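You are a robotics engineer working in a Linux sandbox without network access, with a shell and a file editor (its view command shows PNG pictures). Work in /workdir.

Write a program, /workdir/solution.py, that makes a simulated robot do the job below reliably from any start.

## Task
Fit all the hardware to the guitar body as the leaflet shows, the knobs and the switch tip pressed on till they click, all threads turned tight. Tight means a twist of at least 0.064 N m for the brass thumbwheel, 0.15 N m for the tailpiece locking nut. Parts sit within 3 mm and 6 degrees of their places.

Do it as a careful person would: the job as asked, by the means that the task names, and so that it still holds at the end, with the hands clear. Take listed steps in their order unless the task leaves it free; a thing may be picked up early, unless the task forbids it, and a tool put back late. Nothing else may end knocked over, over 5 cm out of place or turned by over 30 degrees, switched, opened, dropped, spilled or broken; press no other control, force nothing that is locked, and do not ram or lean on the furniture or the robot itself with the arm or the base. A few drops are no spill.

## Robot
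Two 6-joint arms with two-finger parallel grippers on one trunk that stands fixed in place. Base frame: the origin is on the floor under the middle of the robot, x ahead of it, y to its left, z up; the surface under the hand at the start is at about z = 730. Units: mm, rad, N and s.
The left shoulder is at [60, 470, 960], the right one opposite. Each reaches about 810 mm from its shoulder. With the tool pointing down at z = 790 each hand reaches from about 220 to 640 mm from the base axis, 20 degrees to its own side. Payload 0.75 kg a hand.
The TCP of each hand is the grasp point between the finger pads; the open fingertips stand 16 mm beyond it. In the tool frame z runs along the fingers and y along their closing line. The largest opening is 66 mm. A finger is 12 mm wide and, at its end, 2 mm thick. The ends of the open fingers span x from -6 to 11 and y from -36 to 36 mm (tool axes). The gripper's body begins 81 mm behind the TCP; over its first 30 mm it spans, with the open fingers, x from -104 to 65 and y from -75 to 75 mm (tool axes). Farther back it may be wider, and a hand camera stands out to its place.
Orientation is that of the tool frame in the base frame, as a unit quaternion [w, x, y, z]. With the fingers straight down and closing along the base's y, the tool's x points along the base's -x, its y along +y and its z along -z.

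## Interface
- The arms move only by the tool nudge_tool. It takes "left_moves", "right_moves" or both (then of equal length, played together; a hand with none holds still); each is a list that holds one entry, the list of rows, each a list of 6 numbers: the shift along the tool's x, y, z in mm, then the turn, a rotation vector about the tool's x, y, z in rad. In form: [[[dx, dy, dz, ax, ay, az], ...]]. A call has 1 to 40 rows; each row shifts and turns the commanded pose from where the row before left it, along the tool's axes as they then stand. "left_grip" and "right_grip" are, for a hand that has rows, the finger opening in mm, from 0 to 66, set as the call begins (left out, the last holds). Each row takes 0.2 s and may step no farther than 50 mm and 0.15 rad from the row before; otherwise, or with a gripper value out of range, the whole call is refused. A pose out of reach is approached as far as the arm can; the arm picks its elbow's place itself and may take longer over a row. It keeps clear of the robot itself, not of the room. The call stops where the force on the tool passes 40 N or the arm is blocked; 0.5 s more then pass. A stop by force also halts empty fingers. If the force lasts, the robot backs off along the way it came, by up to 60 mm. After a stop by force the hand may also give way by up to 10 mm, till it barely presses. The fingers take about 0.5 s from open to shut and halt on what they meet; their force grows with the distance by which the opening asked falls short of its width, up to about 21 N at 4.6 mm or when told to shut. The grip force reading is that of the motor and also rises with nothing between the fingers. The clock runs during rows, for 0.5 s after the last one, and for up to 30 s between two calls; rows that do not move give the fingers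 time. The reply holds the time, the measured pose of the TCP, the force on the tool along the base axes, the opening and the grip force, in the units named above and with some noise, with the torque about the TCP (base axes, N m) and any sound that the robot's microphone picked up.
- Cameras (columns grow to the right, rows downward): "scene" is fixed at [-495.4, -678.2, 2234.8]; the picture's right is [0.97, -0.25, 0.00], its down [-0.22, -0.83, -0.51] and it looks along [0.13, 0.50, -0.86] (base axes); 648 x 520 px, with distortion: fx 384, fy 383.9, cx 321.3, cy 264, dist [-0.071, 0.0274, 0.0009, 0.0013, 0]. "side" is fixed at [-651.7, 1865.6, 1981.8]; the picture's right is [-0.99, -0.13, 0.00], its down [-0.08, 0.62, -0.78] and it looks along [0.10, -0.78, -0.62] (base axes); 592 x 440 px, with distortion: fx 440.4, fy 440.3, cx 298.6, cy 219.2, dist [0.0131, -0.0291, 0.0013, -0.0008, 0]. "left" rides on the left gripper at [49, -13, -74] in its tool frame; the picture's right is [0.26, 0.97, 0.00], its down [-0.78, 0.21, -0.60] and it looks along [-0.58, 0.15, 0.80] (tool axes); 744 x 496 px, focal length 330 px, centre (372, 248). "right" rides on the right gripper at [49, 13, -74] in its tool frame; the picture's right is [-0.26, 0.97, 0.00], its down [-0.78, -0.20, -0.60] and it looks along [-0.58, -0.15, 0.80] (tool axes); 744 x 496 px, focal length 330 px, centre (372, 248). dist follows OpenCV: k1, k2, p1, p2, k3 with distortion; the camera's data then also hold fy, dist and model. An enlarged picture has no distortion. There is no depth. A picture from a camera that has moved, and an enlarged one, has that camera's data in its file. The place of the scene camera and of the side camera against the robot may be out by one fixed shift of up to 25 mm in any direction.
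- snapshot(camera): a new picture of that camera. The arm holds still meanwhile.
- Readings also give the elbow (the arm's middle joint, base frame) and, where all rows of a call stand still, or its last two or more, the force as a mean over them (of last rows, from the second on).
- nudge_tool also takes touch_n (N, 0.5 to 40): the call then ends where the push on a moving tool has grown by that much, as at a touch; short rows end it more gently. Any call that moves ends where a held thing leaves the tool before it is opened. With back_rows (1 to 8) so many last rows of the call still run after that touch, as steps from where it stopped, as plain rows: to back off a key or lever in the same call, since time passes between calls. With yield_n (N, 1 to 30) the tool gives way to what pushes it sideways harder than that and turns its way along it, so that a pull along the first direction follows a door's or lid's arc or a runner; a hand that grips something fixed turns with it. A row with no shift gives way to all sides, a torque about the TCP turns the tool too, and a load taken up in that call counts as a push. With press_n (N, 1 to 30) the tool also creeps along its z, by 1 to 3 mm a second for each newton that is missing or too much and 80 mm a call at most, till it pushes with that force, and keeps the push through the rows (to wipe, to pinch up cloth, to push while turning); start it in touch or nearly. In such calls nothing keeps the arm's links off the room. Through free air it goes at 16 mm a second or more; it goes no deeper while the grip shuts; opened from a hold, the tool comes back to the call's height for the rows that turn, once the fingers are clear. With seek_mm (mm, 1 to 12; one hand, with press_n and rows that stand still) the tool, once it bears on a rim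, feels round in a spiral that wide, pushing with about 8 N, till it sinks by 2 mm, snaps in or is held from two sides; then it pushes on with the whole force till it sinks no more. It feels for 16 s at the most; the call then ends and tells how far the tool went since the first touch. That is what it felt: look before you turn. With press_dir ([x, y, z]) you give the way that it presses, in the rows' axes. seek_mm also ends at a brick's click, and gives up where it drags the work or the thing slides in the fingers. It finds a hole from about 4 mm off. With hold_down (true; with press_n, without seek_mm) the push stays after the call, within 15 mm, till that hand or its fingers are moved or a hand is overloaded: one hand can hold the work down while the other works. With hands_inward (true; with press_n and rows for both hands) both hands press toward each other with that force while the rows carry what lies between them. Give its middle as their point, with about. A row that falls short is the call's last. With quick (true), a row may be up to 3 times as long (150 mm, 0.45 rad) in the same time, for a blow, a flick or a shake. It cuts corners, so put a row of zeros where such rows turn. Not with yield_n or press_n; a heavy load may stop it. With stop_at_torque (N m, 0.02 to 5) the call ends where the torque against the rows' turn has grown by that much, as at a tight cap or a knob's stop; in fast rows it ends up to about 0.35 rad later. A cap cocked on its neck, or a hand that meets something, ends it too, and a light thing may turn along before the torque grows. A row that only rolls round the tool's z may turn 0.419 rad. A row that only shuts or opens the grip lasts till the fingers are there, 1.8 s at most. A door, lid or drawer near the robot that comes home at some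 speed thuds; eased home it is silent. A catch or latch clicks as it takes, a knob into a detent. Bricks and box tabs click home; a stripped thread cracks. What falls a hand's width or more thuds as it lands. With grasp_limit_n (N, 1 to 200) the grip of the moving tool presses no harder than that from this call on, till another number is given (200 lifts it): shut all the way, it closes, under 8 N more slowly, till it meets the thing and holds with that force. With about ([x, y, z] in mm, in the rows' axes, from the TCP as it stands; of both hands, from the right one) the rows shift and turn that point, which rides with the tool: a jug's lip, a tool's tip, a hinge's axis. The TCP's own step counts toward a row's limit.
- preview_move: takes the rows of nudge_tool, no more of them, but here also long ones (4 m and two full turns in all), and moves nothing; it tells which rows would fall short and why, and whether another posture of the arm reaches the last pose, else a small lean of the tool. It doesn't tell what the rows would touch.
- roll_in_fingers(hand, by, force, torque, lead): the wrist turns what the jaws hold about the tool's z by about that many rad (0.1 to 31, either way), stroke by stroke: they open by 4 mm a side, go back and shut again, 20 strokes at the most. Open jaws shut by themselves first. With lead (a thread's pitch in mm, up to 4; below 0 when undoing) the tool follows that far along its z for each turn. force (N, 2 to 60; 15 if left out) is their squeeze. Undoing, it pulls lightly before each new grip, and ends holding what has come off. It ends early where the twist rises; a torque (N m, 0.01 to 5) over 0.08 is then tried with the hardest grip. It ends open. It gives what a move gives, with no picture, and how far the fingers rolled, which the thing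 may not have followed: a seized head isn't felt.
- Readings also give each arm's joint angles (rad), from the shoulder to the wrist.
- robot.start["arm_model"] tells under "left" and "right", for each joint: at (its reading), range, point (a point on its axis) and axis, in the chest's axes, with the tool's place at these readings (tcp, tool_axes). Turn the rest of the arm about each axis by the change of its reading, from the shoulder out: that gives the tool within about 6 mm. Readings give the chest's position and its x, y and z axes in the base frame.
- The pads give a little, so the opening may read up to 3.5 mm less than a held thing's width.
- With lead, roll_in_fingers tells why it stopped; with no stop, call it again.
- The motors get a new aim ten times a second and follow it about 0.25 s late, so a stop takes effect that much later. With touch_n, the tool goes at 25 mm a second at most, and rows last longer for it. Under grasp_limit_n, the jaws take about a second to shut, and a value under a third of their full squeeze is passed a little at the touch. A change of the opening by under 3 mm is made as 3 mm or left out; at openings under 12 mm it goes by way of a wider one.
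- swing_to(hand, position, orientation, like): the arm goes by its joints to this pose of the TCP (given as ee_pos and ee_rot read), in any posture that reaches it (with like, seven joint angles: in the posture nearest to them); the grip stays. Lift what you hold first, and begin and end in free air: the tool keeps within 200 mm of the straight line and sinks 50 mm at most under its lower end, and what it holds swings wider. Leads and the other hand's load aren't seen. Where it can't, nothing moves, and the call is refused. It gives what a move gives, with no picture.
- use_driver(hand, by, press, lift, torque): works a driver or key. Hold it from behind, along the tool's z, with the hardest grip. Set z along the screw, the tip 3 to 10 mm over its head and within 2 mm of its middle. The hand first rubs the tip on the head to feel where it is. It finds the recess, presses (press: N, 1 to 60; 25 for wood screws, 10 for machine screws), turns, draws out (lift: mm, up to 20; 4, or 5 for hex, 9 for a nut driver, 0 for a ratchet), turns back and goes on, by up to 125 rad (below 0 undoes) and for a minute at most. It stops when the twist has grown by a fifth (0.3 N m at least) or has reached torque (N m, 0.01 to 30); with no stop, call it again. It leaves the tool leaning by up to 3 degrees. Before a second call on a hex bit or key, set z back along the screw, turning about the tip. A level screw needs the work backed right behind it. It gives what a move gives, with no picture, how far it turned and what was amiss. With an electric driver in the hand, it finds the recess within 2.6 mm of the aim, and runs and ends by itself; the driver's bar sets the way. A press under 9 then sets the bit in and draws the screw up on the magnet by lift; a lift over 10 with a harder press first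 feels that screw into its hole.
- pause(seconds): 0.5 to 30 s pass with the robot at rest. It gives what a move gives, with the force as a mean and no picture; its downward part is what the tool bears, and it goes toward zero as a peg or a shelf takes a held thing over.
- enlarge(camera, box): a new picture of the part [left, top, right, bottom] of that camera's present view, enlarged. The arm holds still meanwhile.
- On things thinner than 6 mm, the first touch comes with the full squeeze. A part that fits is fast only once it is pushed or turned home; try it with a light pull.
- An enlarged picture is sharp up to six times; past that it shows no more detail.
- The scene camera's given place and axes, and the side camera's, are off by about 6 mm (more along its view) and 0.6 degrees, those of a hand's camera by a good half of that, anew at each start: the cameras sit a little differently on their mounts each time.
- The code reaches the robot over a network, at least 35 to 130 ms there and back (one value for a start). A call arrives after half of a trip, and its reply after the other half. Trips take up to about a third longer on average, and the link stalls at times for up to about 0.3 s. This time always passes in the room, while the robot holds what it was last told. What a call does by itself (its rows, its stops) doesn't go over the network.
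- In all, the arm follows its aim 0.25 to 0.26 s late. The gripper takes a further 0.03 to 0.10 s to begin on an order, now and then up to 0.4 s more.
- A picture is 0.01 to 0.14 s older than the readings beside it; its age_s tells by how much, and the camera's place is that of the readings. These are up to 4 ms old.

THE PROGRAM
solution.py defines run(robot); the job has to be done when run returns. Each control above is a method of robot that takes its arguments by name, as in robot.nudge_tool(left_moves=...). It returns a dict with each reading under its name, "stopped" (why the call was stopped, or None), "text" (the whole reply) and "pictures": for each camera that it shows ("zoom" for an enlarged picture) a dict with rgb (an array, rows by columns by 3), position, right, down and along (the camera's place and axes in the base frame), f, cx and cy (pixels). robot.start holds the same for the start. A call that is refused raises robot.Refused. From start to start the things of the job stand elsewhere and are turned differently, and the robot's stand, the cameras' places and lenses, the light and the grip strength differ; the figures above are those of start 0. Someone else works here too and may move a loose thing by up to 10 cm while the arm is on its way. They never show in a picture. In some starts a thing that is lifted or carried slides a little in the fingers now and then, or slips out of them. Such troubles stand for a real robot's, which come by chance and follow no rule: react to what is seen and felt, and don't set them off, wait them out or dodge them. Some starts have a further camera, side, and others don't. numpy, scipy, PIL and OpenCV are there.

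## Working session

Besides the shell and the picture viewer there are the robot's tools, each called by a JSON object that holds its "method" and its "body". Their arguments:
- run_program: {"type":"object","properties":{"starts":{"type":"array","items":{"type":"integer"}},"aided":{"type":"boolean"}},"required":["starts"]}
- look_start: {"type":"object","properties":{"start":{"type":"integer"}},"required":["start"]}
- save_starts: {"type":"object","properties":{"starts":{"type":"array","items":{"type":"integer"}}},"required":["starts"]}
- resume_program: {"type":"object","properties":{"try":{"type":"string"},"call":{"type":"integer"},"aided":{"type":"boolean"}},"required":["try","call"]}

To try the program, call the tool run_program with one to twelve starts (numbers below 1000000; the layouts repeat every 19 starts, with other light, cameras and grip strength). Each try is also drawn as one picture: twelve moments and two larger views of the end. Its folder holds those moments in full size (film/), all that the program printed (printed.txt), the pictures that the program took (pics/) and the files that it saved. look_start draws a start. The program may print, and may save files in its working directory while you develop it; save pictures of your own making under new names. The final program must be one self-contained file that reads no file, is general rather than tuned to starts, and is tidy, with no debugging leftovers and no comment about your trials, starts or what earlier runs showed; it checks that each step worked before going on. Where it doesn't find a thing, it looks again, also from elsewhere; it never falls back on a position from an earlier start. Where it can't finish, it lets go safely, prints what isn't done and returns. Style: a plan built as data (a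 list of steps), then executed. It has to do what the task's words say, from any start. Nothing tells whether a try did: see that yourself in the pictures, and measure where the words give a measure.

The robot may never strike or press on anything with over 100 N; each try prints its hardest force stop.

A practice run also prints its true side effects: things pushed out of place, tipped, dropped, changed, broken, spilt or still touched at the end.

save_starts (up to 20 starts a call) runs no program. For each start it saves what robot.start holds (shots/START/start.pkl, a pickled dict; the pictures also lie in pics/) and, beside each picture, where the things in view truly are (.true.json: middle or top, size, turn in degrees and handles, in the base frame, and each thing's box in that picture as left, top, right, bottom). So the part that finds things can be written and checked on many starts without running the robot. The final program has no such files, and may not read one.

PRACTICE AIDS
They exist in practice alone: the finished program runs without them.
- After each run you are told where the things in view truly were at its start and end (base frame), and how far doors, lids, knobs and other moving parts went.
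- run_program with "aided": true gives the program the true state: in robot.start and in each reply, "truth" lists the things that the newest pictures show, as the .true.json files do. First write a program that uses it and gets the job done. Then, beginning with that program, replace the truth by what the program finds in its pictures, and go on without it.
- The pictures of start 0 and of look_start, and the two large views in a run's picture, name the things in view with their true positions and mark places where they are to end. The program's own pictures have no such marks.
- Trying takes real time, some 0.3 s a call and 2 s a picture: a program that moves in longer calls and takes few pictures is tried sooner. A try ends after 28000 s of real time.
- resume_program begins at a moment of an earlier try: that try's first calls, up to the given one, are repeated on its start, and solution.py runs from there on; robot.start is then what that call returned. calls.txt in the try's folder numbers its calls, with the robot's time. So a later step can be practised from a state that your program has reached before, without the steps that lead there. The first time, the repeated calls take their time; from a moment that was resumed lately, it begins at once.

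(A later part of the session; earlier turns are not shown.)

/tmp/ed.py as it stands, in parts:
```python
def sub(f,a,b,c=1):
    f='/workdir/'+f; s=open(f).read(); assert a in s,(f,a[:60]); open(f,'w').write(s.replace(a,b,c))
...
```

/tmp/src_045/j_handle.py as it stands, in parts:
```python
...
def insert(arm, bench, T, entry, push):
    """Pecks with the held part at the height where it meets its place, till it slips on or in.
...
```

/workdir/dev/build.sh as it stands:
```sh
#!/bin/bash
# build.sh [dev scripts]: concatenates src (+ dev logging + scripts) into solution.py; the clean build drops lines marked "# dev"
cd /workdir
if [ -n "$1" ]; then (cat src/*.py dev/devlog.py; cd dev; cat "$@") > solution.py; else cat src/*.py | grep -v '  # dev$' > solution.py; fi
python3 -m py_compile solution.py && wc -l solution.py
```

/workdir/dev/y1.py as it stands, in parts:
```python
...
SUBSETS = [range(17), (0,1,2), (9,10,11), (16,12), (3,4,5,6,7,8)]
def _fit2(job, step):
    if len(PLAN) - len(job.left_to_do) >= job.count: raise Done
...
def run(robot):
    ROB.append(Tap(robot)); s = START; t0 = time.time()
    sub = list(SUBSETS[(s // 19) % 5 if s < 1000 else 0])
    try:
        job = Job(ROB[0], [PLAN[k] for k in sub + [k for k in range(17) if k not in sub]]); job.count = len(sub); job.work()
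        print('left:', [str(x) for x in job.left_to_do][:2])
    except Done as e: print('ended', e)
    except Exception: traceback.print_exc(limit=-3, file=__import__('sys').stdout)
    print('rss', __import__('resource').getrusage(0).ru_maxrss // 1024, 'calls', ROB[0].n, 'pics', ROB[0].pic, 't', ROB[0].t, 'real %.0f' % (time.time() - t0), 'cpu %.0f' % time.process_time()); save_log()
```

View /tmp/a.png

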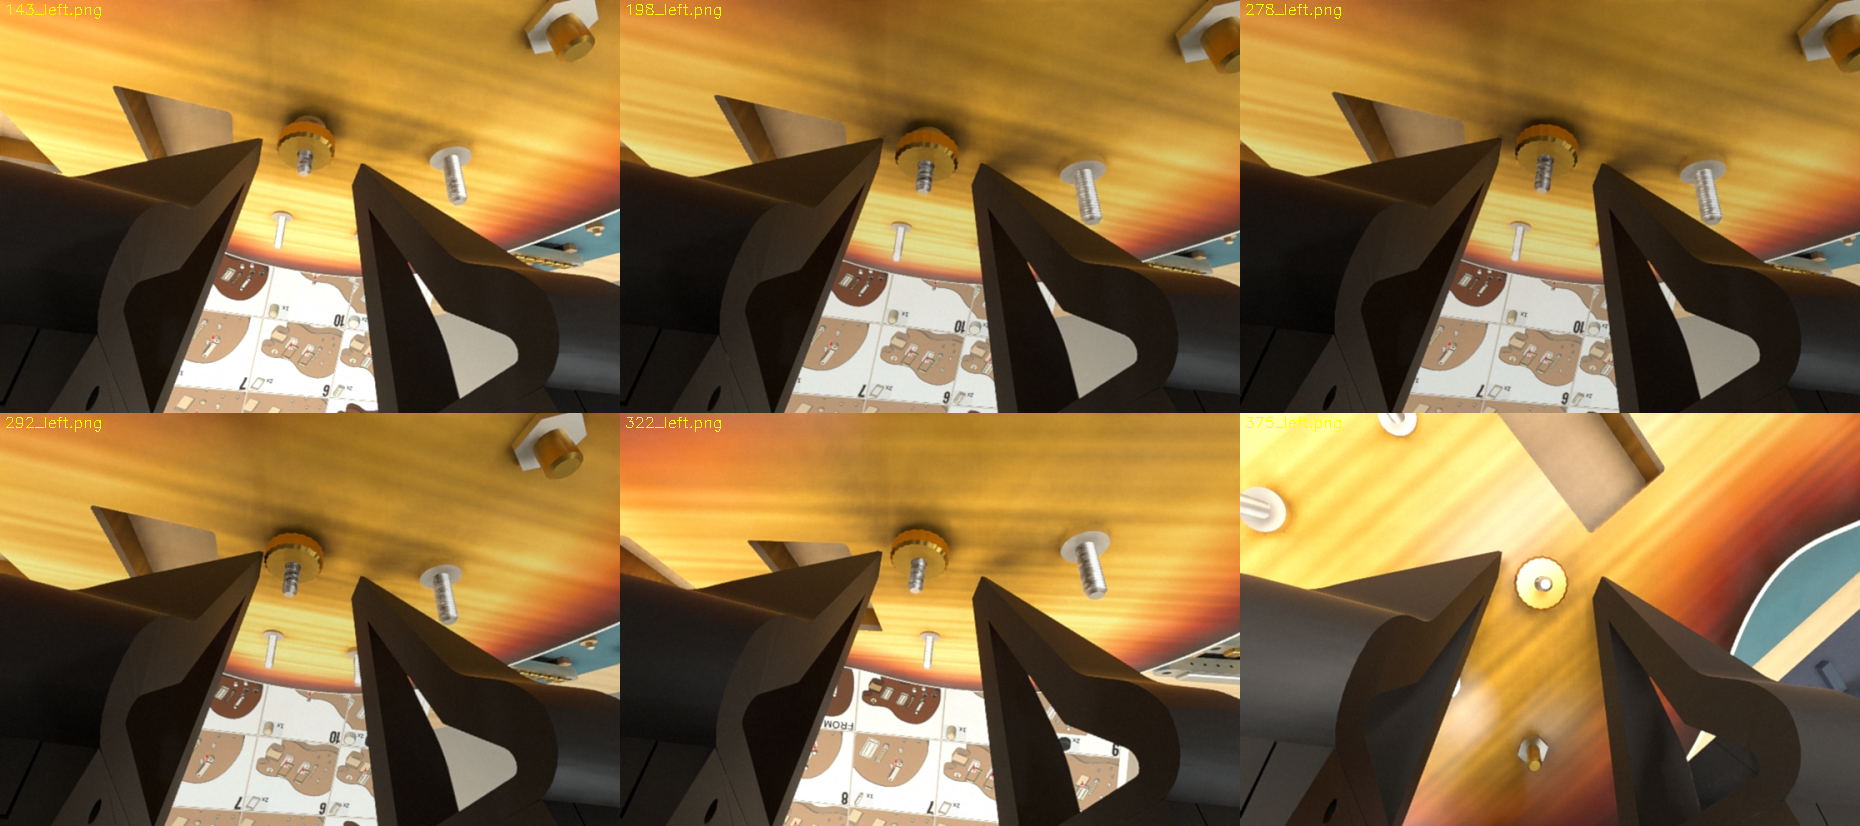

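```bash
cd /workdir; P=runs/045_start2016/pics; ls $P | grep png | tail -8;  python3 dev/m.py /tmp/a.png 3 620 $P/604_right.png $P/605_zoom.png $P/619_right.png $P/622_right.png $P/630_left.png $P/634_left.png
python3 - <<'E'
import sys; sys.path.insert(0,'/tmp')
from ed import *
sub('dev/y1.py', "sub = list(SUBSETS[(s // 19) % 5 if s < 1000 else 0])", "sub = list(SPECIAL.get(s) or SUBSETS[(s // 19) % 5 if s < 1000 else 0])")
sub('dev/y1.py', "def _fit2(job, step):", "SPECIAL = {2017: (0,), 2016: (3,), 2031: (16,)}\ndef _fit2(job, step):")
E
dev/build.sh y1.py; cat src/h_find.py
```

```text
598_zoom.png
604_right.png
605_zoom.png
619_right.png
622_right.png
625_right.png
630_left.png
634_left.png
2435 solution.py
# ----------------------------------------------------------------------------
# Recognising loose parts in pictures.
# ----------------------------------------------------------------------------
CELL = 1.25
HOLE = 0.05     # contrast by which a hole shows
ON_SIDE = about_axis(1, np.pi / 2)
LEANS = np.array([np.eye(3)] + [rot(way * lean * DEG) for lean in range(4, 45, 4)
                                for way in heading(np.arange(12) * np.pi / 6)])


def fixtures():
    """Where things are that pass for small parts: pins, rests, and the edges of guitar and bench."""
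    found = np.ones(MAP_SIZE, np.float32)
    paint(found, np.array([(-197, -485), (LEAFLET_X - 20, -485), (LEAFLET_X - 20, 480), (-197, 480)]), 0)
    for xy in POSTS + STUDS + VOLUME_POTS + TONE_POTS + [SWITCH] + PEGS:
        paint(found, circle((*xy, 0), 7), 1)
    for x, y, length, width in BARS:
        paint(found, rounded_box(length + 16, width + 16, 1)[0] + (x, y, 0), 1)
    for point in binding(400)[0]:
        paint(found, circle(point, 4), 1)
    return found


FIXTURES = fixtures()


def settled(kind, middle, axes, ground):
    """The pose, with about these axes, in which a part with its middle over this place lies lowest."""
    axes = LEANS @ axes
    skin = (kind.skin - kind.middle) @ np.swapaxes(axes, 1, 2)
    level = (height_at(ground, skin + middle) - skin[..., 2]).max(1)
    best = int((level + 0.6 * (np.arange(len(level)) > 0)).argmin())
    return pose(np.r_[middle[:2], level[best]] - axes[best] @ kind.middle, axes[best])


def fit_part(views, kind, T, ground, reaches):
    """Fits a resting part to the views. It is free to lean where the ground under it isn't flat."""
    middle = apply(T, kind.middle)
    uneven = np.ptp(height_at(ground, apply(T, kind.skin))) > 1
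    lift, lean = (2, 0.1) if uneven else (0.3 if kind.round else 0.7, 0.01)
    masks = [behind_guitar(view) if middle[2] < FLOOR else view.hidden for view in views]
    fit = fit_edges(views, kind.edges, T, [4, 4, lift, lean, lean, 0.25], reaches, masks, middle)
    return Part(kind, fit.T, merit=(fit.support + fit.worst) / 2 * min(1.0, 0.6 + 0.6 * fit.seen))


def behind_guitar(view):
    mask, outline = view.hidden.copy(), np.c_[BINDING, np.full(len(BINDING), TOP)]
    if view.depth(outline).min() > 5:
        cv2.fillPoly(mask, [np.clip(view.project(outline), -2e4, 2e4).round().astype(np.int32)], 1)
    return mask


def colours(views, points, normals):
    """The colours of points of a surface, in each view that faces them."""
    found = [np.zeros((0, 3))]
    for view in views:
        uv = view.project(points)
        found.append(view.sample(uv[None])[0][view.sees(uv) & ((unit(view.T[:3, 3] - points) * normals).sum(1) > 0.2)])
    return np.vstack(found)


def shade(views, part):
    """Whether a knob is white or black: its top may glare, so the darker of its skin tells."""
    kind, R = part.kind, part.T[:3, :3]
    wall = colours(views, apply(part.T, kind.points + kind.middle), kind.normals @ R.T)
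    top = colours(views, apply(part.T, 0.7 * kind.points + 2 * kind.middle), R[:, 2])
    dark = min([np.median(c.mean(1)) for c in (wall, top) if len(c) > 5], default=128)
    return "black" if dark < 72 else "white"


def overlap(a, b, margin=0):
    """How much two parts cover each other from above, as a share of the smaller."""
    boxes = [apply(p.T, p.kind.corners + margin * np.tile(p.kind.normals, (2, 1))) for p in (a, b)]
    boxes = [cv2.convexHull(box[:, :2].astype(np.float32)) for box in boxes]
    return cv2.intersectConvexConvex(*boxes)[0] / min(cv2.contourArea(box) for box in boxes)


# -- From afar: matching outlines from above

def doubled(x, y):
    """Directions as unit vectors of twice their angle, so that opposite ones are alike."""
    return unit(np.stack([(x * x - y * y).sum(-1), (2 * x * y).sum(-1)], -1))


def edge_map(view, level):
    """The picture's edges as if they lay at this level, seen from above; and the map's corner."""
    eye = view.T[:3, 3]
    low = np.maximum(eye[:2] - (eye[2] - level), (-250, -510))
    high = np.minimum(eye[:2] + (eye[2] - level), (LEAFLET_X, 510))
    x, y = np.meshgrid(*[np.arange(a, max(b, a + 160), CELL) for a, b in zip(low, high)], indexing="ij")
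    uv = view.project(np.dstack([x, y, np.full_like(x, level)]))
    seen = view.sees(uv.reshape(-1, 2), behind_guitar(view) if level < FLOOR else None, 5).reshape(x.shape)
    across, along = np.gradient(view.sample(uv), axis=(0, 1))
    size = np.sqrt((across ** 2 + along ** 2).sum(-1))
    found = doubled(across, along) * (np.clip((size - 3) / 9, 0, 1) * seen)[..., None]
    return cv2.GaussianBlur(found.astype(np.float32), (0, 0), 0.8), np.r_[low, level]


def outlines(kind):
    """The ways a part may lie: its yaws, its axes, its outline from above, and the height of that."""
    yield range(0, 180, 180 if kind.round else 6), np.eye(3), np.vstack([kind.ring, kind.marks]), kind.height
    if kind in CAPS:
        yield range(0, 180, 20), ON_SIDE, rim(kind.height, kind.width, 1.0, (0, 0, 0), step=1.2), kind.width / 2


def guesses(view, found, corner, kind, ground):
    """Poses at which a part's outline matches an edge map best."""
    eye, half = view.T[:3, 3], int(kind.length * 0.62 / CELL) + 3
    for yaws, face, outline, height in outlines(kind):
        scale = (eye[2] - corner[2]) / (eye[2] - corner[2] + 8 - height)
        yaws, scores = about_axis(2, np.array(yaws) * DEG), []
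        for yaw in yaws:
            E = moved(outline, pose(R=yaw))
            pattern = np.zeros((2 * half + 1, 2 * half + 1, 2), np.float32)
            np.add.at(pattern, tuple(np.round(E[:, :2] * scale / CELL).astype(int).T + half),
                      doubled(E[:, 6:7], E[:, 7:8]) / len(E))
            scores.append(cv2.matchTemplate(found, pattern, cv2.TM_CCORR))
        best, which = np.max(scores, axis=0), np.argmax(scores, axis=0)
        peaks = np.argwhere((best == cv2.dilate(best, np.ones((9, 9)))) & (best > 0.26))
        for i, j in sorted(peaks, key=lambda p: -best[tuple(p)])[:24 if kind.round else 3]:
            place = corner + CELL * np.array([i + half, j + half, 0])
            axes, above, middle = yaws[which[i, j]] @ face, kind.middle * (face is not ON_SIDE), place
            for _ in range(2):
                T = settled(kind, middle, axes, ground)
                top = apply(T, kind.middle + above)[2]
                middle = eye + (place - eye) * (top - eye[2]) / (place[2] - eye[2]) - T[:3, :3] @ above
            if abs(top - corner[2]) < 24:
                yield settled(kind, middle, axes, ground)


def recognise(views, bench, known=(), levels=(8,)):
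    """The parts that these views show besides the known ones. Large ones come first, and hide small ones."""
    ground, parts = bench.heights(loose=False), list(known)
    maps = [(view, *edge_map(view, level)) for view in views for level in levels]
    for kinds, least in (([SURROUND, PICKUP, TAILPIECE, BRIDGE], 0.5), ([SHIM], 0.5), ([KNOB, WHEEL, NUT, TIP], 0.25)):
        tried, fitted = [], []
        for (view, found, corner), kind in product(maps, kinds):
            for T in guesses(view, found, corner, kind, ground):
                guess = Part(kind, T)
                if any(overlap(guess, p) > 0.4 for p in parts if norm(p.middle - guess.middle) < 70) or any(
                        p.kind is kind and norm(p.middle - guess.middle) < 2 and abs(p.T[:3, 2] @ T[:3, 2]) > 0.98
                        and abs(p.T[:3, 0] @ T[:3, 0]) > 0.98 for p in tried):
                    continue
                tried.append(guess)
                near = [v for v in views if v is view or (v.sees(v.project([guess.middle]))[0]
                                                          and unit(v.T[:3, 3] - guess.middle)[2] > 0.65)]
                part = fit_part(near, kind, T, ground, (6, 4, 2))
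                if 0.15 < part.merit < 0.5 and len(near) > 1:
                    part.merit = max(part.merit, 0.75 * fit_part([view], kind, part.T, ground, (3, 2)).merit)
                if part.merit > least and not is_false(near, part) and not is_fixture(part):
                    part.colour = shade(near, part) if kind is KNOB else ""
                    fitted.append(part)
        for part in sorted(fitted, key=rank, reverse=True):
            if all(overlap(part, p) < 0.25 for p in parts):
                parts.append(part)
    return parts[len(known):]


def is_false(views, part):
    """Whether a supposed part has the colour of something else."""
    kind = part.kind
    if abs(part.T[2, 2]) > 0.7:
        face = kind.points * (0.93 if kind is SURROUND else 0.55) + (1 + np.sign(part.T[2, 2])) * kind.middle
        inside = colours(views, apply(part.T, face), EZ)
    else:
        normals = kind.normals @ part.T[:3, :3].T
        upper = normals[:, 2] > 0.5
        inside = colours(views, apply(part.T, kind.points[upper] + kind.middle), normals[upper])
    if not len(inside):
        return True
    red, green, blue = inside.T / (inside.mean(1) + 20)
    teal, warm = np.mean((green + blue) / 2 - red > 0.23) > 0.6, np.median(red - blue) > 0.31
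    holes = [sign or 0 for sign in hole_signs(views, part)] if kind in (WHEEL, NUT) else [0, 0]
    if kind is WHEEL and holes[1] < HOLE:
        return True
    mirrors = kind in (NUT, BRIDGE, TAILPIECE) and (part.merit > 0.55 or max(holes) > 4 * HOLE)
    return not mirrors and (teal or kind in CAPS and warm)


def is_fixture(part):
    return part.kind in CAPS and height_at(FIXTURES, part.middle) > 0


def rank(part):
    """Of two readings of one thing, the one that explains more edges is the likelier."""
    return part.merit + 0.004 * part.kind.width + 0.15 * (part.kind is WHEEL)


# -- From near: trying every way a small part may lie at a place

def slid(views, kind, T, reach):
    """Pose T, slid over the ground to where the part's edges match the views best, and how well."""
    ticks = np.arange(-reach, reach + 0.1, 0.75)
    shifts, score = np.array(list(product(ticks, ticks, [0]))), 0
    for view in views:
        eye = apply(inverse(T), view.T[:3, 3])
        E = moved(kind.edges(eye, 0.6), T)
        E = E[::len(E) // 60 + 1]
        normal = in_picture(view, E)[1] * 0.55 * view.f / norm(eye)
        uv = view.project(E[:, :3] + shifts[:, None])
        slope = view.sample(uv + normal) - view.sample(uv - normal)
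        seen = view.sees(uv.reshape(-1, 2)).reshape(uv.shape[:2])
        score = score + np.where(seen, np.minimum(strength(slope, E[None, :, 9:12]), 24) / 24, 0.3).mean(1) / len(views)
    return shifted(T, shifts[score.argmax()]), score.max()


def identify(views, middle, ground):
    """The small part that close views show near a place."""
    starts = []
    for kind in (KNOB, WHEEL, NUT, TIP):
        ways = [np.eye(3)] + [about_axis(2, a * DEG) @ ON_SIDE for a in range(0, 180, 15) if kind in CAPS]
        poses = [settled(kind, middle, axes, ground) for axes in ways]
        for out in heading(np.arange(6) * np.pi / 3):
            T = settled(kind, middle + 4 * out, np.eye(3), ground)
            poses += [T] * all(norm(gap(T, other)[2:] * (0.03, 1, 1, 0)) > 0.1 for other in poses)
        found = sorted((slid(views, kind, T, 6) for T in poses), key=lambda pair: -pair[1])
        for T, _ in found[:3]:
            axes = np.eye(3) if T[2, 2] > 0.6 else about_axis(2, np.arctan2(T[1, 2], T[0, 2])) @ ON_SIDE
            starts += [(kind, T), (kind, settled(kind, apply(T, kind.middle), axes, ground))]
    parts = [fit_part(views, kind, T, ground, (8, 5, 3, 2)) for kind, T in starts]
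    part = max((p for p in parts if p.kind is not WHEEL or not is_false(views, p)), key=rank)
    part.colour = shade(views, part) if part.kind is KNOB else ""
    return part


def hole_signs(views, part, squarely=0.33):
    """For a cap's lower and upper end: how much its middle stands out as a hole; None if not seen."""
    kind, signs = part.kind, []
    out = heading(np.arange(24) * np.pi / 12)
    for z, way in ((0, -1), (kind.height, 1)):
        found = []
        for view, shift in product(views, grid(-1, 1, -1, 1, 0.5)):
            sight = view.T[:3, 3] - part.middle
            uv = np.array([view.project(apply(part.T, out * r + z * EZ)) for r in (0.6 * kind.bore, kind.bore + 1.3)])
            uv += shift * view.f / norm(sight)
            seen = view.sees(uv[0]) & view.sees(uv[1])
            if way * unit(sight) @ part.T[:3, 2] > squarely and seen.sum() > 16:
                inner, outer = view.sample(uv)[:, seen]
                contrast = (inner - outer) @ unit(np.median(inner - outer, axis=0))
                found.append(np.percentile(contrast, 25) / (norm(np.median(outer, axis=0)) + 40))
        signs.append(max(found, default=None))
    return signs


def orient(views, part):
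    """Turns a cap's pose over if its hole shows to be at the other end. Tells whether it did."""
    if part.kind not in CAPS:
        return False
    lower, upper = hole_signs(views, part, 0.55 if part.oriented else 0.33)
    if part.oriented:
        wrong = upper is not None and upper > 2.5 * HOLE + (lower or 0)
    else:
        wrong = (HOLE if lower is None else lower) < (HOLE if upper is None else upper)
        part.oriented = (lower is None) != (upper is None) or max(lower or 0, upper or 0) > HOLE
    if wrong:
        part.T = part.T @ pose(part.kind.height * EZ, about_axis(0, np.pi))
    return wrong
```

View /tmp/a.png

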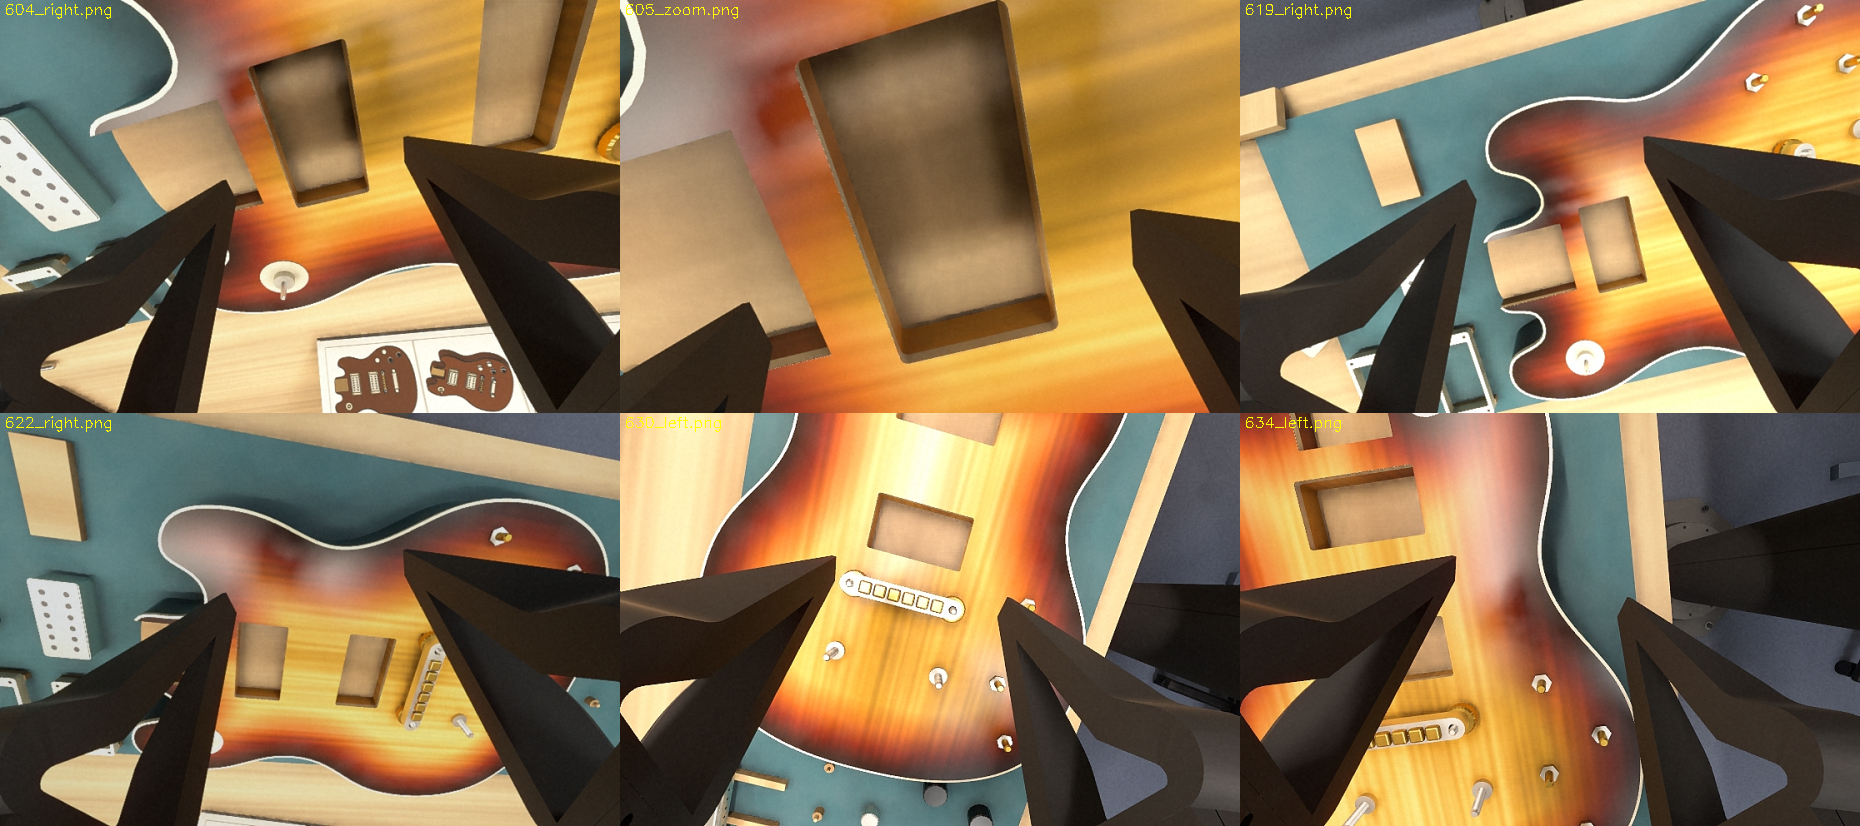

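{"method": "run_program", "body": {"starts": [2017,2031], "aided": true}}

```text
start 2017: the program ran to its end; ended at 567 s after 315 calls; force stops 0; side effects: none; picture: runs/046_start2017/film.png
truly, at the start (base frame, mm): maple pickup shim middle [419.0, -261.0, 743.0], turned 122.0 degrees; nickel pickup middle [540.0, -258.0, 749.0], turned -90.0 degrees; pickup surround middle [650.0, -258.0, 750.0], turned -90.0 degrees; maple pickup shim middle [428.0, -351.0, 743.0], turned -32.0 degrees; nickel pickup middle [540.0, -334.0, 749.0], turned -90.0 degrees; pickup surround middle [650.0, -334.0, 750.0], turned -90.0 degrees; six-saddle bridge middle [632.0, 290.0, 752.0], turned 0.0 degrees; tailpiece bar middle [678.0, 290.0, 754.0], turned 0.0 degrees; brass thumbwheel middle [582.0, 340.0, 749.0], turned 90.0 degrees; tailpiece locking nut middle [530.0, 328.0, 745.0], turned 90.0 degrees; brass thumbwheel middle [582.0, 288.0, 749.0], turned 90.0 degrees; tailpiece locking nut middle [530.0, 276.0, 745.0], turned 90.0 degrees; white volume knob middle [369.0, 193.0, 742.0], turned -102.0 degrees; white volume knob middle [420.0, 255.0, 746.0], turned -18.0 degrees; black tone knob middle [472.0, 234.0, 746.0], turned 132.0 degrees; black tone knob middle [487.0, 388.0, 737.0], turned 178.0 degrees
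truly, at the end (base frame, mm): maple pickup shim middle [420.0, -261.0, 743.0], turned 123.0 degrees; nickel pickup middle [541.0, -258.0, 749.0], turned -90.0 degrees; pickup surround middle [651.0, -258.0, 750.0], turned -90.0 degrees; maple pickup shim middle [429.0, -351.0, 743.0], turned -32.0 degrees; nickel pickup middle [541.0, -334.0, 749.0], turned -90.0 degrees; pickup surround middle [651.0, -334.0, 750.0], turned -90.0 degrees; six-saddle bridge middle [633.0, 290.0, 752.0], turned 0.0 degrees; tailpiece bar middle [679.0, 290.0, 754.0], turned 0.0 degrees; brass thumbwheel middle [583.0, 340.0, 749.0], turned 90.0 degrees; tailpiece locking nut middle [531.0, 328.0, 745.0], turned 90.0 degrees; brass thumbwheel middle [512.0, 49.0, 787.0], turned -141.0 degrees; tailpiece locking nut middle [531.0, 276.0, 745.0], turned 90.0 degrees; white volume knob middle [369.0, 192.0, 741.0], turned -103.0 degrees; white volume knob middle [421.0, 255.0, 746.0], turned -18.0 degrees; black tone knob middle [473.0, 234.0, 746.0], turned 132.0 degrees; black tone knob middle [487.0, 388.0, 737.0], turned 178.0 degrees
thumbwheel at (-37, 48): the fingers don't get down
thumbwheel at (-37, 48): the fingers don't get down
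thumbwheel at (-37, 48): the fingers don't get down
thumbwheel at (-37, 48): the fingers don't get down
SKIPPED thumbwheel at (-37, 48)
ended 
rss 217 calls 315 pics 39 t 566.6 real 1089 cpu 67

start 2031: the program ran to its end; ended at 486 s after 230 calls; force stops 0; side effects: none; picture: runs/046_start2031/film.png
truly, at the start (base frame, mm): maple pickup shim middle [439.0, -158.0, 743.0], turned -90.0 degrees; nickel pickup middle [540.0, -158.0, 749.0], turned -90.0 degrees; pickup surround middle [650.0, -158.0, 750.0], turned -90.0 degrees; maple pickup shim middle [392.0, -285.0, 740.0], turned -52.0 degrees; nickel pickup middle [562.0, -304.0, 740.0], turned 66.0 degrees; pickup surround middle [650.0, -234.0, 750.0], turned -90.0 degrees; six-saddle bridge middle [632.0, 390.0, 752.0], turned 0.0 degrees; tailpiece bar middle [678.0, 390.0, 754.0], turned 0.0 degrees; brass thumbwheel middle [582.0, 440.0, 749.0], turned 90.0 degrees; tailpiece locking nut middle [530.0, 428.0, 745.0], turned 90.0 degrees; brass thumbwheel middle [582.0, 388.0, 749.0], turned 90.0 degrees; tailpiece locking nut middle [546.0, 367.0, 745.0], turned 175.0 degrees; white volume knob middle [476.0, 365.0, 746.0], turned -14.0 degrees; white volume knob middle [365.0, 330.0, 737.0], turned -77.0 degrees; black tone knob middle [423.0, 351.0, 746.0], turned 156.0 degrees; black tone knob middle [370.0, 422.0, 742.0], turned 176.0 degrees
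truly, at the end (base frame, mm): maple pickup shim middle [439.0, -158.0, 743.0], turned -90.0 degrees; nickel pickup middle [540.0, -158.0, 749.0], turned -90.0 degrees; pickup surround middle [650.0, -158.0, 750.0], turned -90.0 degrees; maple pickup shim middle [392.0, -286.0, 740.0], turned -52.0 degrees; nickel pickup middle [562.0, -304.0, 740.0], turned 66.0 degrees; pickup surround middle [650.0, -234.0, 750.0], turned -90.0 degrees; six-saddle bridge middle [632.0, 390.0, 752.0], turned 0.0 degrees; tailpiece bar middle [678.0, 390.0, 754.0], turned 0.0 degrees; brass thumbwheel middle [582.0, 440.0, 749.0], turned 90.0 degrees; tailpiece locking nut middle [530.0, 428.0, 745.0], turned 90.0 degrees; brass thumbwheel middle [582.0, 388.0, 749.0], turned 90.0 degrees; tailpiece locking nut middle [546.0, 367.0, 745.0], turned 175.0 degrees; white volume knob middle [476.0, 365.0, 746.0], turned -14.0 degrees; white volume knob middle [365.0, 330.0, 737.0], turned -77.0 degrees; black tone knob middle [423.0, 351.0, 746.0], turned 156.0 degrees; black tone knob middle [370.0, 422.0, 742.0], turned 176.0 degrees
switch tip at (88, -134): the fingers shut on 0.0 mm, not on the switch tip
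ended 
rss 217 calls 230 pics 74 t 485.7 real 766 cpu 173
```

```bash
cd /workdir; cp /tmp/solution_045.py solution.py; grep -n "STROKE" runs/046_start2017/detail.txt | head -1; awk '/STROKE/{f=1} f' runs/046_start2017/detail.txt | cut -c1-170 | head -90
```

```text
48:[115 247s]  STROKE left tilt 25 deg 105.0
[115 247s]  STROKE left tilt 25 deg 105.0
[119 256s]   look l G p 34 [('0.92', 143), ('1.00', 6)] [-2.6, -0.7, -1.0] slide [-0.0, 0.2, 0.0] 
[119 256s]    gauge 48.7 -> 48.7 [0.0, -0.3, 48.7] sup 0.71 p 34 T[-37.0, 48.0, 48.0] t0
[121 259s]   reach [0.4, -0.6, 0.1] n 1
[123 263s]    stroke 14 z 48.5 pad [-4.6, -1.5, 0.1] tw -0.04 yaw 14
[126 269s]   reach [-0.3, -1.5, 0.5] n 1
[128 274s]    stroke 14 z 48.3 pad [-4.7, -1.1, 0.4] tw -0.02 yaw -92
[131 280s]   reach [1.0, -0.0, 0.8] n 1
[133 284s]    stroke 14 z 48.0 pad [-4.8, -0.9, 0.3] tw 0.02 yaw 152
[137 292s]   reach [0.2, -0.6, 0.7] n 2
[139 296s]    stroke 14 z 47.8 pad [-5.0, -1.2, 0.8] tw -0.04 yaw 44
[144 304s]   reach [0.5, -0.4, 0.9] n 3
[146 309s]    stroke 14 z 47.6 pad [-5.3, -1.4, 1.0] tw 0.02 yaw -62
[152 317s]   reach [1.0, 0.2, 1.1] n 4
[154 322s]    stroke 14 z 47.4 pad [-5.3, -1.0, 1.4] tw 0.04 yaw -177
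[161 332s]   reach [1.0, -0.3, 1.7] n 5
[163 336s]    stroke 12 z 47.2 pad [-4.9, -2.0, 1.3] tw -0.02 yaw 89
[166 341s]   look l G p 35 [('0.89', 102), ('1.00', 4)] [0.3, -0.7, 0.1] slide [0.3, -0.4, 0.1] 
[166 341s]    gauge 47.2 -> 46.9 [0.0, 0.0, 46.9] sup 0.72 p 35 T[-37.0, 49.0, 47.0] t0
[172 347s]   reach [-0.1, -2.2, 1.8] n 6
[174 352s]    stroke 14 z 46.6 pad [-5.0, -1.5, 2.2] tw 0.03 yaw -17
[182 363s]   reach [0.9, -0.8, 2.0] n 6
[184 368s]    stroke 14 z 46.4 pad [-4.9, -1.6, 2.3] tw 0.03 yaw -122
[193 379s]   reach [1.1, -0.9, 2.4] n 7
[195 384s]    stroke 14 z 46.2 pad [-5.2, -2.4, 2.6] tw 0.06 yaw 128
[204 398s]   reach [-0.9, -2.9, 2.6] n 7
[206 402s]    stroke 14 z 45.9 pad [-4.8, -1.5, 2.9] tw 0.05 yaw 27
[215 415s]   reach [1.3, -0.9, 2.9] n 7
[217 420s]    stroke 14 z 45.7 pad [-4.9, -1.8, 2.9] tw 0.04 yaw -78
[226 431s]   reach [1.0, -0.6, 3.1] n 7
[228 436s]    stroke 14 z 45.5 pad [-4.7, -1.5, 3.2] tw 0.00 yaw 177
[237 450s]   reach [0.8, -0.5, 3.2] n 7
[239 454s]    stroke 12 z 45.3 pad [-4.3, -1.5, 3.5] tw -0.11 yaw 78
[242 458s]   look l G p 36 [('0.95', 106), ('1.00', 3)] [-0.0, -0.9, -0.0] slide [0.2, -1.3, 0.1] 
[242 458s]    gauge 45.3 -> 45.3 [0.0, -0.0, 45.3] sup 0.74 p 36 T[-37.0, 49.0, 45.0] t0
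[249 467s]   reach [1.2, -1.2, 3.3] n 7
[251 471s]    stroke 14 z 45.1 pad [-4.8, -2.5, 3.6] tw 0.05 yaw -29
[260 484s]   reach [1.9, -0.8, 3.7] n 7
[260 484s] RECOVER the fingers don't get down
[262 488s] STEP thumbwheel at (-37, 48)
[262 488s]  STROKE left tilt 25 deg 105.0
[266 491s]   look l G p 37 [('0.91', 143), ('1.00', 5)] [0.2, 0.1, -0.1] slide [0.3, -1.3, 0.2] 
[266 491s]    gauge 48.7 -> 45.1 [-0.1, -0.0, 45.1] sup 0.64 p 37 T[-37.0, 50.0, 45.0] t0
[274 501s]   reach [0.9, -0.9, 3.5] n 7
[276 506s]    stroke 14 z 44.9 pad [-4.5, -1.7, 3.6] tw 0.05 yaw -141
[285 519s]   reach [2.3, -0.7, 3.7] n 7
[285 519s] RECOVER the fingers don't get down
[287 523s] STEP thumbwheel at (-37, 48)
[287 523s]  STROKE left tilt -30 deg 60.0
[291 532s]   look l G p 38 [('0.95', 146), ('1.00', 18)] [1.6, 1.5, 0.4] slide [0.5, -1.0, 0.1] 
[291 532s]    gauge 48.7 -> 46.0 [0.0, 0.1, 46.0] sup 0.72 p 38 T[-37.0, 50.0, 45.0] t0
[299 542s]   reach [1.5, -1.4, 4.7] n 7
[299 542s] RECOVER the fingers don't get down
[301 545s] STEP thumbwheel at (-37, 48)
[301 545s]  STROKE left tilt 25 deg 105.0
[305 554s]   look l G p 39 [('0.94', 136), ('1.00', 7)] [-1.6, -1.2, -0.4] slide [0.3, -1.1, 0.2] 
[305 554s]    gauge 48.7 -> 44.8 [-0.0, -0.0, 44.8] sup 0.68 p 39 T[-37.0, 49.0, 45.0] t0
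[313 564s]   reach [0.8, -1.8, 3.7] n 7
[313 564s] RECOVER the fingers don't get down
[315 567s] SKIPPED thumbwheel at (-37, 48)
```

```bash
cd /workdir; awk '/PICK/{f=1} f' runs/046_start2031/detail.txt | grep -v "look" | cut -c1-170 | head -70; grep SEARCH runs/046_start2031/detail.txt | cut -c1-600
```

```text
[95 235s]  PICK switch tip [-61.7, 368.0, 6.0] left tilt -4 cost 8.6
[101 276s]   seen switch tip [-61.8, 368.4, 3.8] [-0.31, -0.95, -0.01] merit 0.76 p 34 [None, None] 
[102 278s]   reach [0.1, 0.2, -1.1] n 1
[107 283s]   reach [0.2, 0.1, 0.9] n 3
[108 284s] RECOVER the fingers shut on 0.0 mm, not on the switch tip
[110 287s] STEP switch tip at (88, -134)
[124 314s]   identify [-50.4, 378.2, -3.7] ->  switch tip [-50.5, 378.4, -3.2] [1.0, 0.06, -0.01] 0.71 [0.27, -0.01]
[124 314s]  SEARCH [('h tip', [-50.0, 378.0, -3.0], 0.71)] missing []
[124 314s]  PICK switch tip [-50.5, 378.4, -3.2] left tilt -30 cost 14.7
[130 345s]   seen switch tip [-50.8, 377.9, -3.3] [1.0, 0.09, 0.0] merit 0.68 p 43 [0.07, None] 
[131 347s]   reach [0.8, -0.7, -0.2] n 1
[138 354s]   reach [0.5, 2.2, 1.4] n 5
[141 358s]   hold [-1.1, 0.2, 1.1] [0.0, 3.3, 0.2] sup 0.84 w 9.6 p 44 [-58.8, 387.6, 12.7] T- [0.31, None]
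[141 358s]  STAGE [-67.2, 6.5, 47.5] [-0.5, -0.87, 0.0] tilt 4
[148 368s]   hold [-0.1, 0.0, 0.1] [0.0, -0.6, 0.1] sup 0.81 w 9.6 p 47 [-68.0, 7.0, 60.3] T- [0.24, None]
[149 369s]    bring [-67.2, 6.5, 51.5] miss [-1.0, 3.9, -2.6] z 48.9 Fz 3  T-
[150 371s]    bring [-67.2, 6.5, 45.5] miss [2.0, -1.7, 0.8] z 46.3 Fz 2  T-
[156 400s]  PICK switch tip [-69.0, -1.7, 47.5] right tilt 40 cost 6.0
[161 406s]   seen switch tip [-69.1, -0.8, 47.4] [-0.51, -0.86, 0.01] merit 0.76 p 49 [None, -0.0] 
[162 408s]   reach [-1.2, 0.2, -0.2] n 1
[165 411s]   reach [0.1, -0.9, 0.1] n 1
[168 415s]   hold [-1.2, -0.0, -1.1] [-0.4, 0.0, -0.4] sup 0.75 w 10.0 p 50 [-69.5, 5.9, 64.2] T- [None, 0.04]
[168 415s]  INSERT tilt -50
[175 427s]   hold [0.2, 0.1, -0.3] [-0.1, 0.3, -0.1] sup 0.87 w 10.0 p 53 [87.7, -134.3, 67.9] T- [None, 0.0]
[176 428s]    bring [88.0, -134.0, 62.0] miss [-1.1, 0.0, -0.9] z 61.1 Fz 4  T-
[177 430s]    bring [88.0, -134.0, 55.8] miss [0.4, 0.3, 3.7] z 59.5 Fz 6  T-
[178 430s]   hold [0.0, 0.0, 0.0] [-0.0, 0.1, -0.1] sup 0.86 w 10.0 p 54 [88.5, -133.7, 59.5] T- [None, 0.0]
[179 431s]    press 3.2 [-0.0, 0.0] [87.8, -134.0, 65.3] F [-4.0, -3.0, 6.0]  T-
[180 431s]   hold [0.0, 0.0, -0.1] [-0.1, -0.1, -0.1] sup 0.85 w 10.0 p 55 [87.9, -134.1, 57.9] T- [None, 0.0]
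[181 433s]    press 4.2 [0.1, -0.0] [87.7, -134.3, 65.1] F [5.0, 3.0, 4.0]  T-
[182 433s]   hold [0.0, 0.0, -0.0] [-0.0, 0.0, -0.0] sup 0.85 w 10.0 p 56 [87.8, -134.3, 57.6] T- [None, 0.0]
[183 434s]    press 5.1 [0.1, -0.0] [87.5, -134.0, 64.2] F [7.0, 6.0, 3.0]  T-
[184 434s]   hold [0.0, 0.0, -0.1] [-0.0, -0.0, -0.0] sup 0.85 w 10.0 p 57 [87.6, -134.1, 56.8] T- [None, 0.0]
[185 435s]    press 6.1 [0.1, -0.1] [87.7, -134.0, 64.3] F [-7.0, -2.0, 10.0]  T-
[186 435s]   hold [0.0, 0.0, -0.0] [-0.0, -0.0, -0.0] sup 0.85 w 10.0 p 58 [87.8, -134.1, 56.8] T- [None, 0.0]
[187 437s]    press 7.0 [0.1, -0.1] [87.7, -133.9, 63.2] F [-7.0, -2.0, 9.0]  T-
[188 437s]   hold [0.1, 0.0, -0.1] [0.0, 0.1, 0.0] sup 0.84 w 10.0 p 59 [87.9, -134.0, 55.8] T- [None, 0.0]
[189 438s]    press 8.0 [0.1, -0.1] [87.7, -134.0, 62.8] F [-2.0, 0.0, 10.0]  T-
[190 438s]   hold [-0.0, -0.0, 0.0] [0.0, -0.1, 0.0] sup 0.82 w 10.0 p 60 [87.9, -134.2, 55.2] T- [None, 0.0]
[191 439s]    press 8.2 [0.2, -0.1] [87.7, -133.7, 62.4] F [-8.0, -2.0, 11.0]  T-
[192 439s]   hold [-0.1, -0.0, 0.1] [0.0, -0.1, 0.0] sup 0.82 w 10.0 p 61 [88.0, -134.0, 54.8] T- [None, 0.0]
[193 440s]    press 9.4 [0.3, -0.4] [87.5, -133.8, 62.0] F [2.0, 4.0, 8.0]  T-
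[194 440s]   hold [0.1, 0.0, -0.1] [0.0, 0.0, 0.1] sup 0.82 w 10.0 p 62 [87.8, -134.2, 54.7] T- [None, 0.01]
[195 442s]    press 10.4 [0.3, -0.4] [87.3, -134.0, 62.2] F [16.0, 13.0, 5.0]  T-
[196 442s]   hold [0.1, 0.0, -0.0] [-0.0, 0.2, -0.0] sup 0.84 w 10.0 p 63 [87.7, -134.5, 54.9] T- [None, 0.0]
[197 443s]    press 11.6 [0.4, -0.4] [87.2, -134.4, 62.3] F [-1.0, 2.0, 13.0]  T-
[198 443s]   hold [0.3, -0.1, 0.0] [0.4, 1.6, 0.4] sup 0.78 w 10.0 p 64 [87.7, -134.6, 55.1] T- [None, 0.0]
[199 444s]    press 12.6 [0.4, -0.2] [87.2, -134.5, 62.4] F [3.0, 5.0, 13.0]  T-
[200 444s]   hold [-0.1, -0.0, 0.4] [-0.0, 0.7, -0.0] sup 0.74 w 10.0 p 65 [87.8, -134.5, 54.6] T- [None, 0.0]
[201 446s]    press 13.8 [0.5, -0.1] [87.0, -134.3, 61.7] F [15.0, 11.0, 15.0]  T-
[202 446s]   hold [0.4, 0.0, -0.3] [0.1, 1.0, 0.1] sup 0.72 w 10.0 p 66 [87.5, -134.4, 54.7] T- [None, 0.0]
[203 447s]    press 14.8 [0.5, -0.0] [87.2, -134.5, 62.1] F [10.0, 8.0, 17.0]  T-
[204 447s]   hold [0.2, -0.0, -0.3] [0.1, 0.3, 0.1] sup 0.69 w 10.0 p 67 [87.6, -134.6, 55.0] T- [None, 0.0]
[205 448s]    press 16.0 [0.5, -0.0] [86.9, -134.7, 62.3] F [7.0, 8.0, 16.0]  T-
[206 448s]   hold [0.5, 0.1, -0.5] [0.0, 0.6, 0.0] sup 0.67 w 10.0 p 68 [87.5, -134.8, 55.5] T- [None, 0.0]
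[207 450s]    press 17.0 [0.6, 0.0] [86.7, -135.1, 62.9] F [22.0, 15.0, 15.0]  T-
[208 450s]   hold [0.4, -0.0, -0.2] [0.1, 1.3, 0.1] sup 0.75 w 10.0 p 69 [87.3, -135.0, 55.9] T- [None, 0.01]
[214 456s]   measure [-0.1, 0.0, 6.1] [0.2, -0.6, -0.0] sup 0.95 False p 71 T-
[221 476s]   reach [-0.4, -0.6, -1.1] n 1
[224 480s]    press 8.2 [-1.5, -2.2] [85.2, -136.6, 69.9] F [-3.0, -3.0, 6.0]  T-
[225 481s]    HEARD : snap
[225 481s]    press 9.4 [3.6, 3.2] [85.5, -135.7, 64.4] F [-6.0, -6.0, 11.0] CLICK T-
[227 484s]   tamp [87.8, -134.0, 69.6] -> 64.4
[230 486s]   measure [-0.1, 0.1, -0.0] [0.3, -0.3, 0.0] sup 0.97 True p 74 T-
[38 67s]  SEARCH [('piece', [129.0, 290.0, 13.0], 0.96), ('wknob', [-73.0, 265.0, 7.0], 0.9), ('bknob', [-126.0, 251.0, 8.0], 0.9), ('wheel', [33.0, 340.0, 10.0], 0.87), ('wheel', [33.0, 288.0, 10.0], 0.8), ('wknob', [-184.0, 230.0, -2.0], 0.79), ('ridge', [83.0, 290.0, 12.0], 0.77), ('bknob', [-178.0, 322.0, 4.0], 0.77), ('g nut', [-19.0, 328.0, 6.0], 0.68), ('h tip', [-62.0, 368.0, 6.0], 0.62), ('g nut', [-3.0, 267.0, 6.0], 0.59)] missing ['shim', 'pickup', 'surround']
[66 138s]  SEARCH [('ickup', [-9.0, -258.0, 10.0], 1.0), ('round', [101.0, -334.0, 12.0], 0.97), ('round', [101.0, -258.0, 12.0], 0.97), ('shim', [-110.0, -258.0, 4.0], 0.92), ('ickup', [13.0, -404.0, 1.0], 0.88)] missing ['shim']
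[85 187s]  SEARCH [('shim', [-157.0, -385.0, 2.0], 0.86)] missing []
[124 314s]  SEARCH [('h tip', [-50.0, 378.0, -3.0], 0.71)] missing []
```

```bash
cd /workdir; cat dev/lib.py | head -40; cat dev/rl.py | head -40; cat dev/t8.py; sed -n 1,200p src/c_shapes.py | grep -n "def finger" ; ls runs/046_start2017 | head -30
```

```text
import sys,glob,os
sys.path.insert(0,'/workdir/dev')
from load import *
for f in sorted(glob.glob('/workdir/src/*.py')): exec(compile(open(f).read(),f,'exec'))
np.set_printoptions(precision=2,suppress=True,linewidth=200)
def mkview(v,T=None):
    return View(dict(rgb=img(v),f=v['f'],cx=v['cx'],cy=v['cy']),pose(v['p'],Rotation.from_matrix(v['R']).as_matrix()) if T is None else T)
def draw(view,E,im=None,col=(0,255,0),sc=1,mask=None):
    if im is None:
        im=view.rgb[:,:,::-1].copy()
        if sc!=1: im=cv2.resize(im,None,fx=sc,fy=sc,interpolation=cv2.INTER_CUBIC)
    uv=view.project(E[:,:3]);ok=view.sees(uv,mask)&(view.depth(E[:,:3])>20)
    for p in uv[ok]: cv2.circle(im,tuple(int(x) for x in ((p+0.5)*sc-0.5)*16),16,col,-1,cv2.LINE_AA,4)
    return im
def tile(ims,cols,out='/workdir/pics/m.png',w=None):
    if w: ims=[cv2.resize(i,(w,int(w*i.shape[0]/i.shape[1])),interpolation=cv2.INTER_AREA) for i in ims]
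    H=max(i.shape[0] for i in ims);W=max(i.shape[1] for i in ims)
    ims=[cv2.copyMakeBorder(i,0,H-i.shape[0],0,W-i.shape[1],cv2.BORDER_CONSTANT) for i in ims]
    while len(ims)%cols: ims.append(ims[0]*0)
    cv2.imwrite(out,np.vstack([np.hstack(ims[i:i+cols]) for i in range(0,len(ims),cols)]))
from lib import *
def getlog(run):
    d=glob.glob(f'/workdir/runs/{run}*')[0];return d,pickle.load(open(d+'/log.pkl','rb'))
def getview(d,n,scale=1.0):
    f=[p for p in sorted(glob.glob(f"{d}/pics/*.png"),key=lambda p:int(os.path.basename(p).split('_')[0])) if not os.path.basename(p).startswith('000_')][n['pic']-1]
    im=cv2.imread(f)[:,:,::-1]
    if 'shape' in n: im=cv2.resize(im,n['shape'][1::-1],interpolation=cv2.INTER_AREA)
    v=View(dict(rgb=im,f=n['f'],cx=n['centre'][0]+.5,cy=n['centre'][1]+.5),n['mount'],scale)
    v.hidden=v.mask(finger_solids(n['opening']),v.f/130);v.T=n['T'];return v
S0=pickle.load(open('/workdir/runs/008_start11/log.pkl','rb'))[0][2]
CH={h:Chain(S0['arm_model'][h],np.array([0,0,960.])) for h in('left','right')}
from rl import *
import re,time
def load_state(path):
    class U(pickle.Unpickler):
        def persistent_load(s, i): return None if i[0] == 'robot' else globals()[i[1]]
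        def find_class(s, m, n): return globals()[n] if n in globals() and not m.startswith('numpy') else super().find_class(m, n)
    return U(open(path, 'rb')).load()
def tl(T): return int(round(np.degrees(np.arccos(-T[2,2]))*(1 if T[2,0]<0 else -1)))
def state(d,word):
    n=[int(l[1:].split()[0]) for l in open(d+'/detail.txt') if 'STEP '+word in l][0]; return load_state(f'{d}/state{n}.pkl')
def chain(job,step,p):
    o=''; k=p.kind
    try:
        for n in range(8):
            r=Route(job.arms,job.bench,p,at_height(job.seat_of(step),step.loose));a=r.arm
            if n==0:o+='[%.1f]'%r.cost
            p.T=squared(k,inverse(r.tool)@p.T,EY);a.held=p;p.origin=r.tool@p.T;S,home=r.next_stop()
            o+=f" {a.side[0]}{tl(r.tool)}>{tl(S@inverse(p.T))}"+('' if home else f"@{S[0,3]:.0f},{S[1,3]:.0f}{'L' if abs(S[2,2])<.5 else 'U' if S[2,2]<0 else ''}");p.T=S;a.held=None
            if home:break
    except Trouble as e: o+=' FAIL'
    return o
if __name__=='__main__':
    d,L=getlog('042_start1051'); job=state(d,'switch'); step=job.left_to_do[0]; p=job.loose(TIP)[0]; T0=p.T.copy()
    p.T=T0@pose(15*EZ,about_axis(0,np.pi)); print('as it was',chain(job,step,p))
    g=job.bench.heights(loose=False)
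    for a in (0,60,120,180,240,300):
        p.T=settled(TIP,np.array([9,-150,31.]),about_axis(2,a*DEG)@ON_SIDE,g); print('pocket',a,p.middle,chain(job,step,p))
    job.bench.parts.remove(p)
    K=[e[1] for e in L if e[0]=='look' and 265<e[1]['pic']<272]; N={e[1]['pic']:e[1] for e in L if e[0]=='view'}; vs=[]
    for k in K[:2]: v=getview(d,N[k['pic']]); v.T=k['T']; vs.append(v)
    print([(q.kind.name,q.middle,round(q.merit,2)) for q in recognise(vs,job.bench,job.bench.parts,(8,50))])
153:def finger_edges(opening):
165:def finger_solids(opening):
173:def finger_points(opening):
015id.jpg
017id.jpg
029seen.jpg
030hold.jpg
032hold.jpg
033hold.jpg
calls.txt
detail.txt
film
film.png
log.pkl
look002.jpg
look004.jpg
look021.jpg
pics
printed.txt
solution.py
state2.pkl
state262.pkl
state287.pkl
state301.pkl
```

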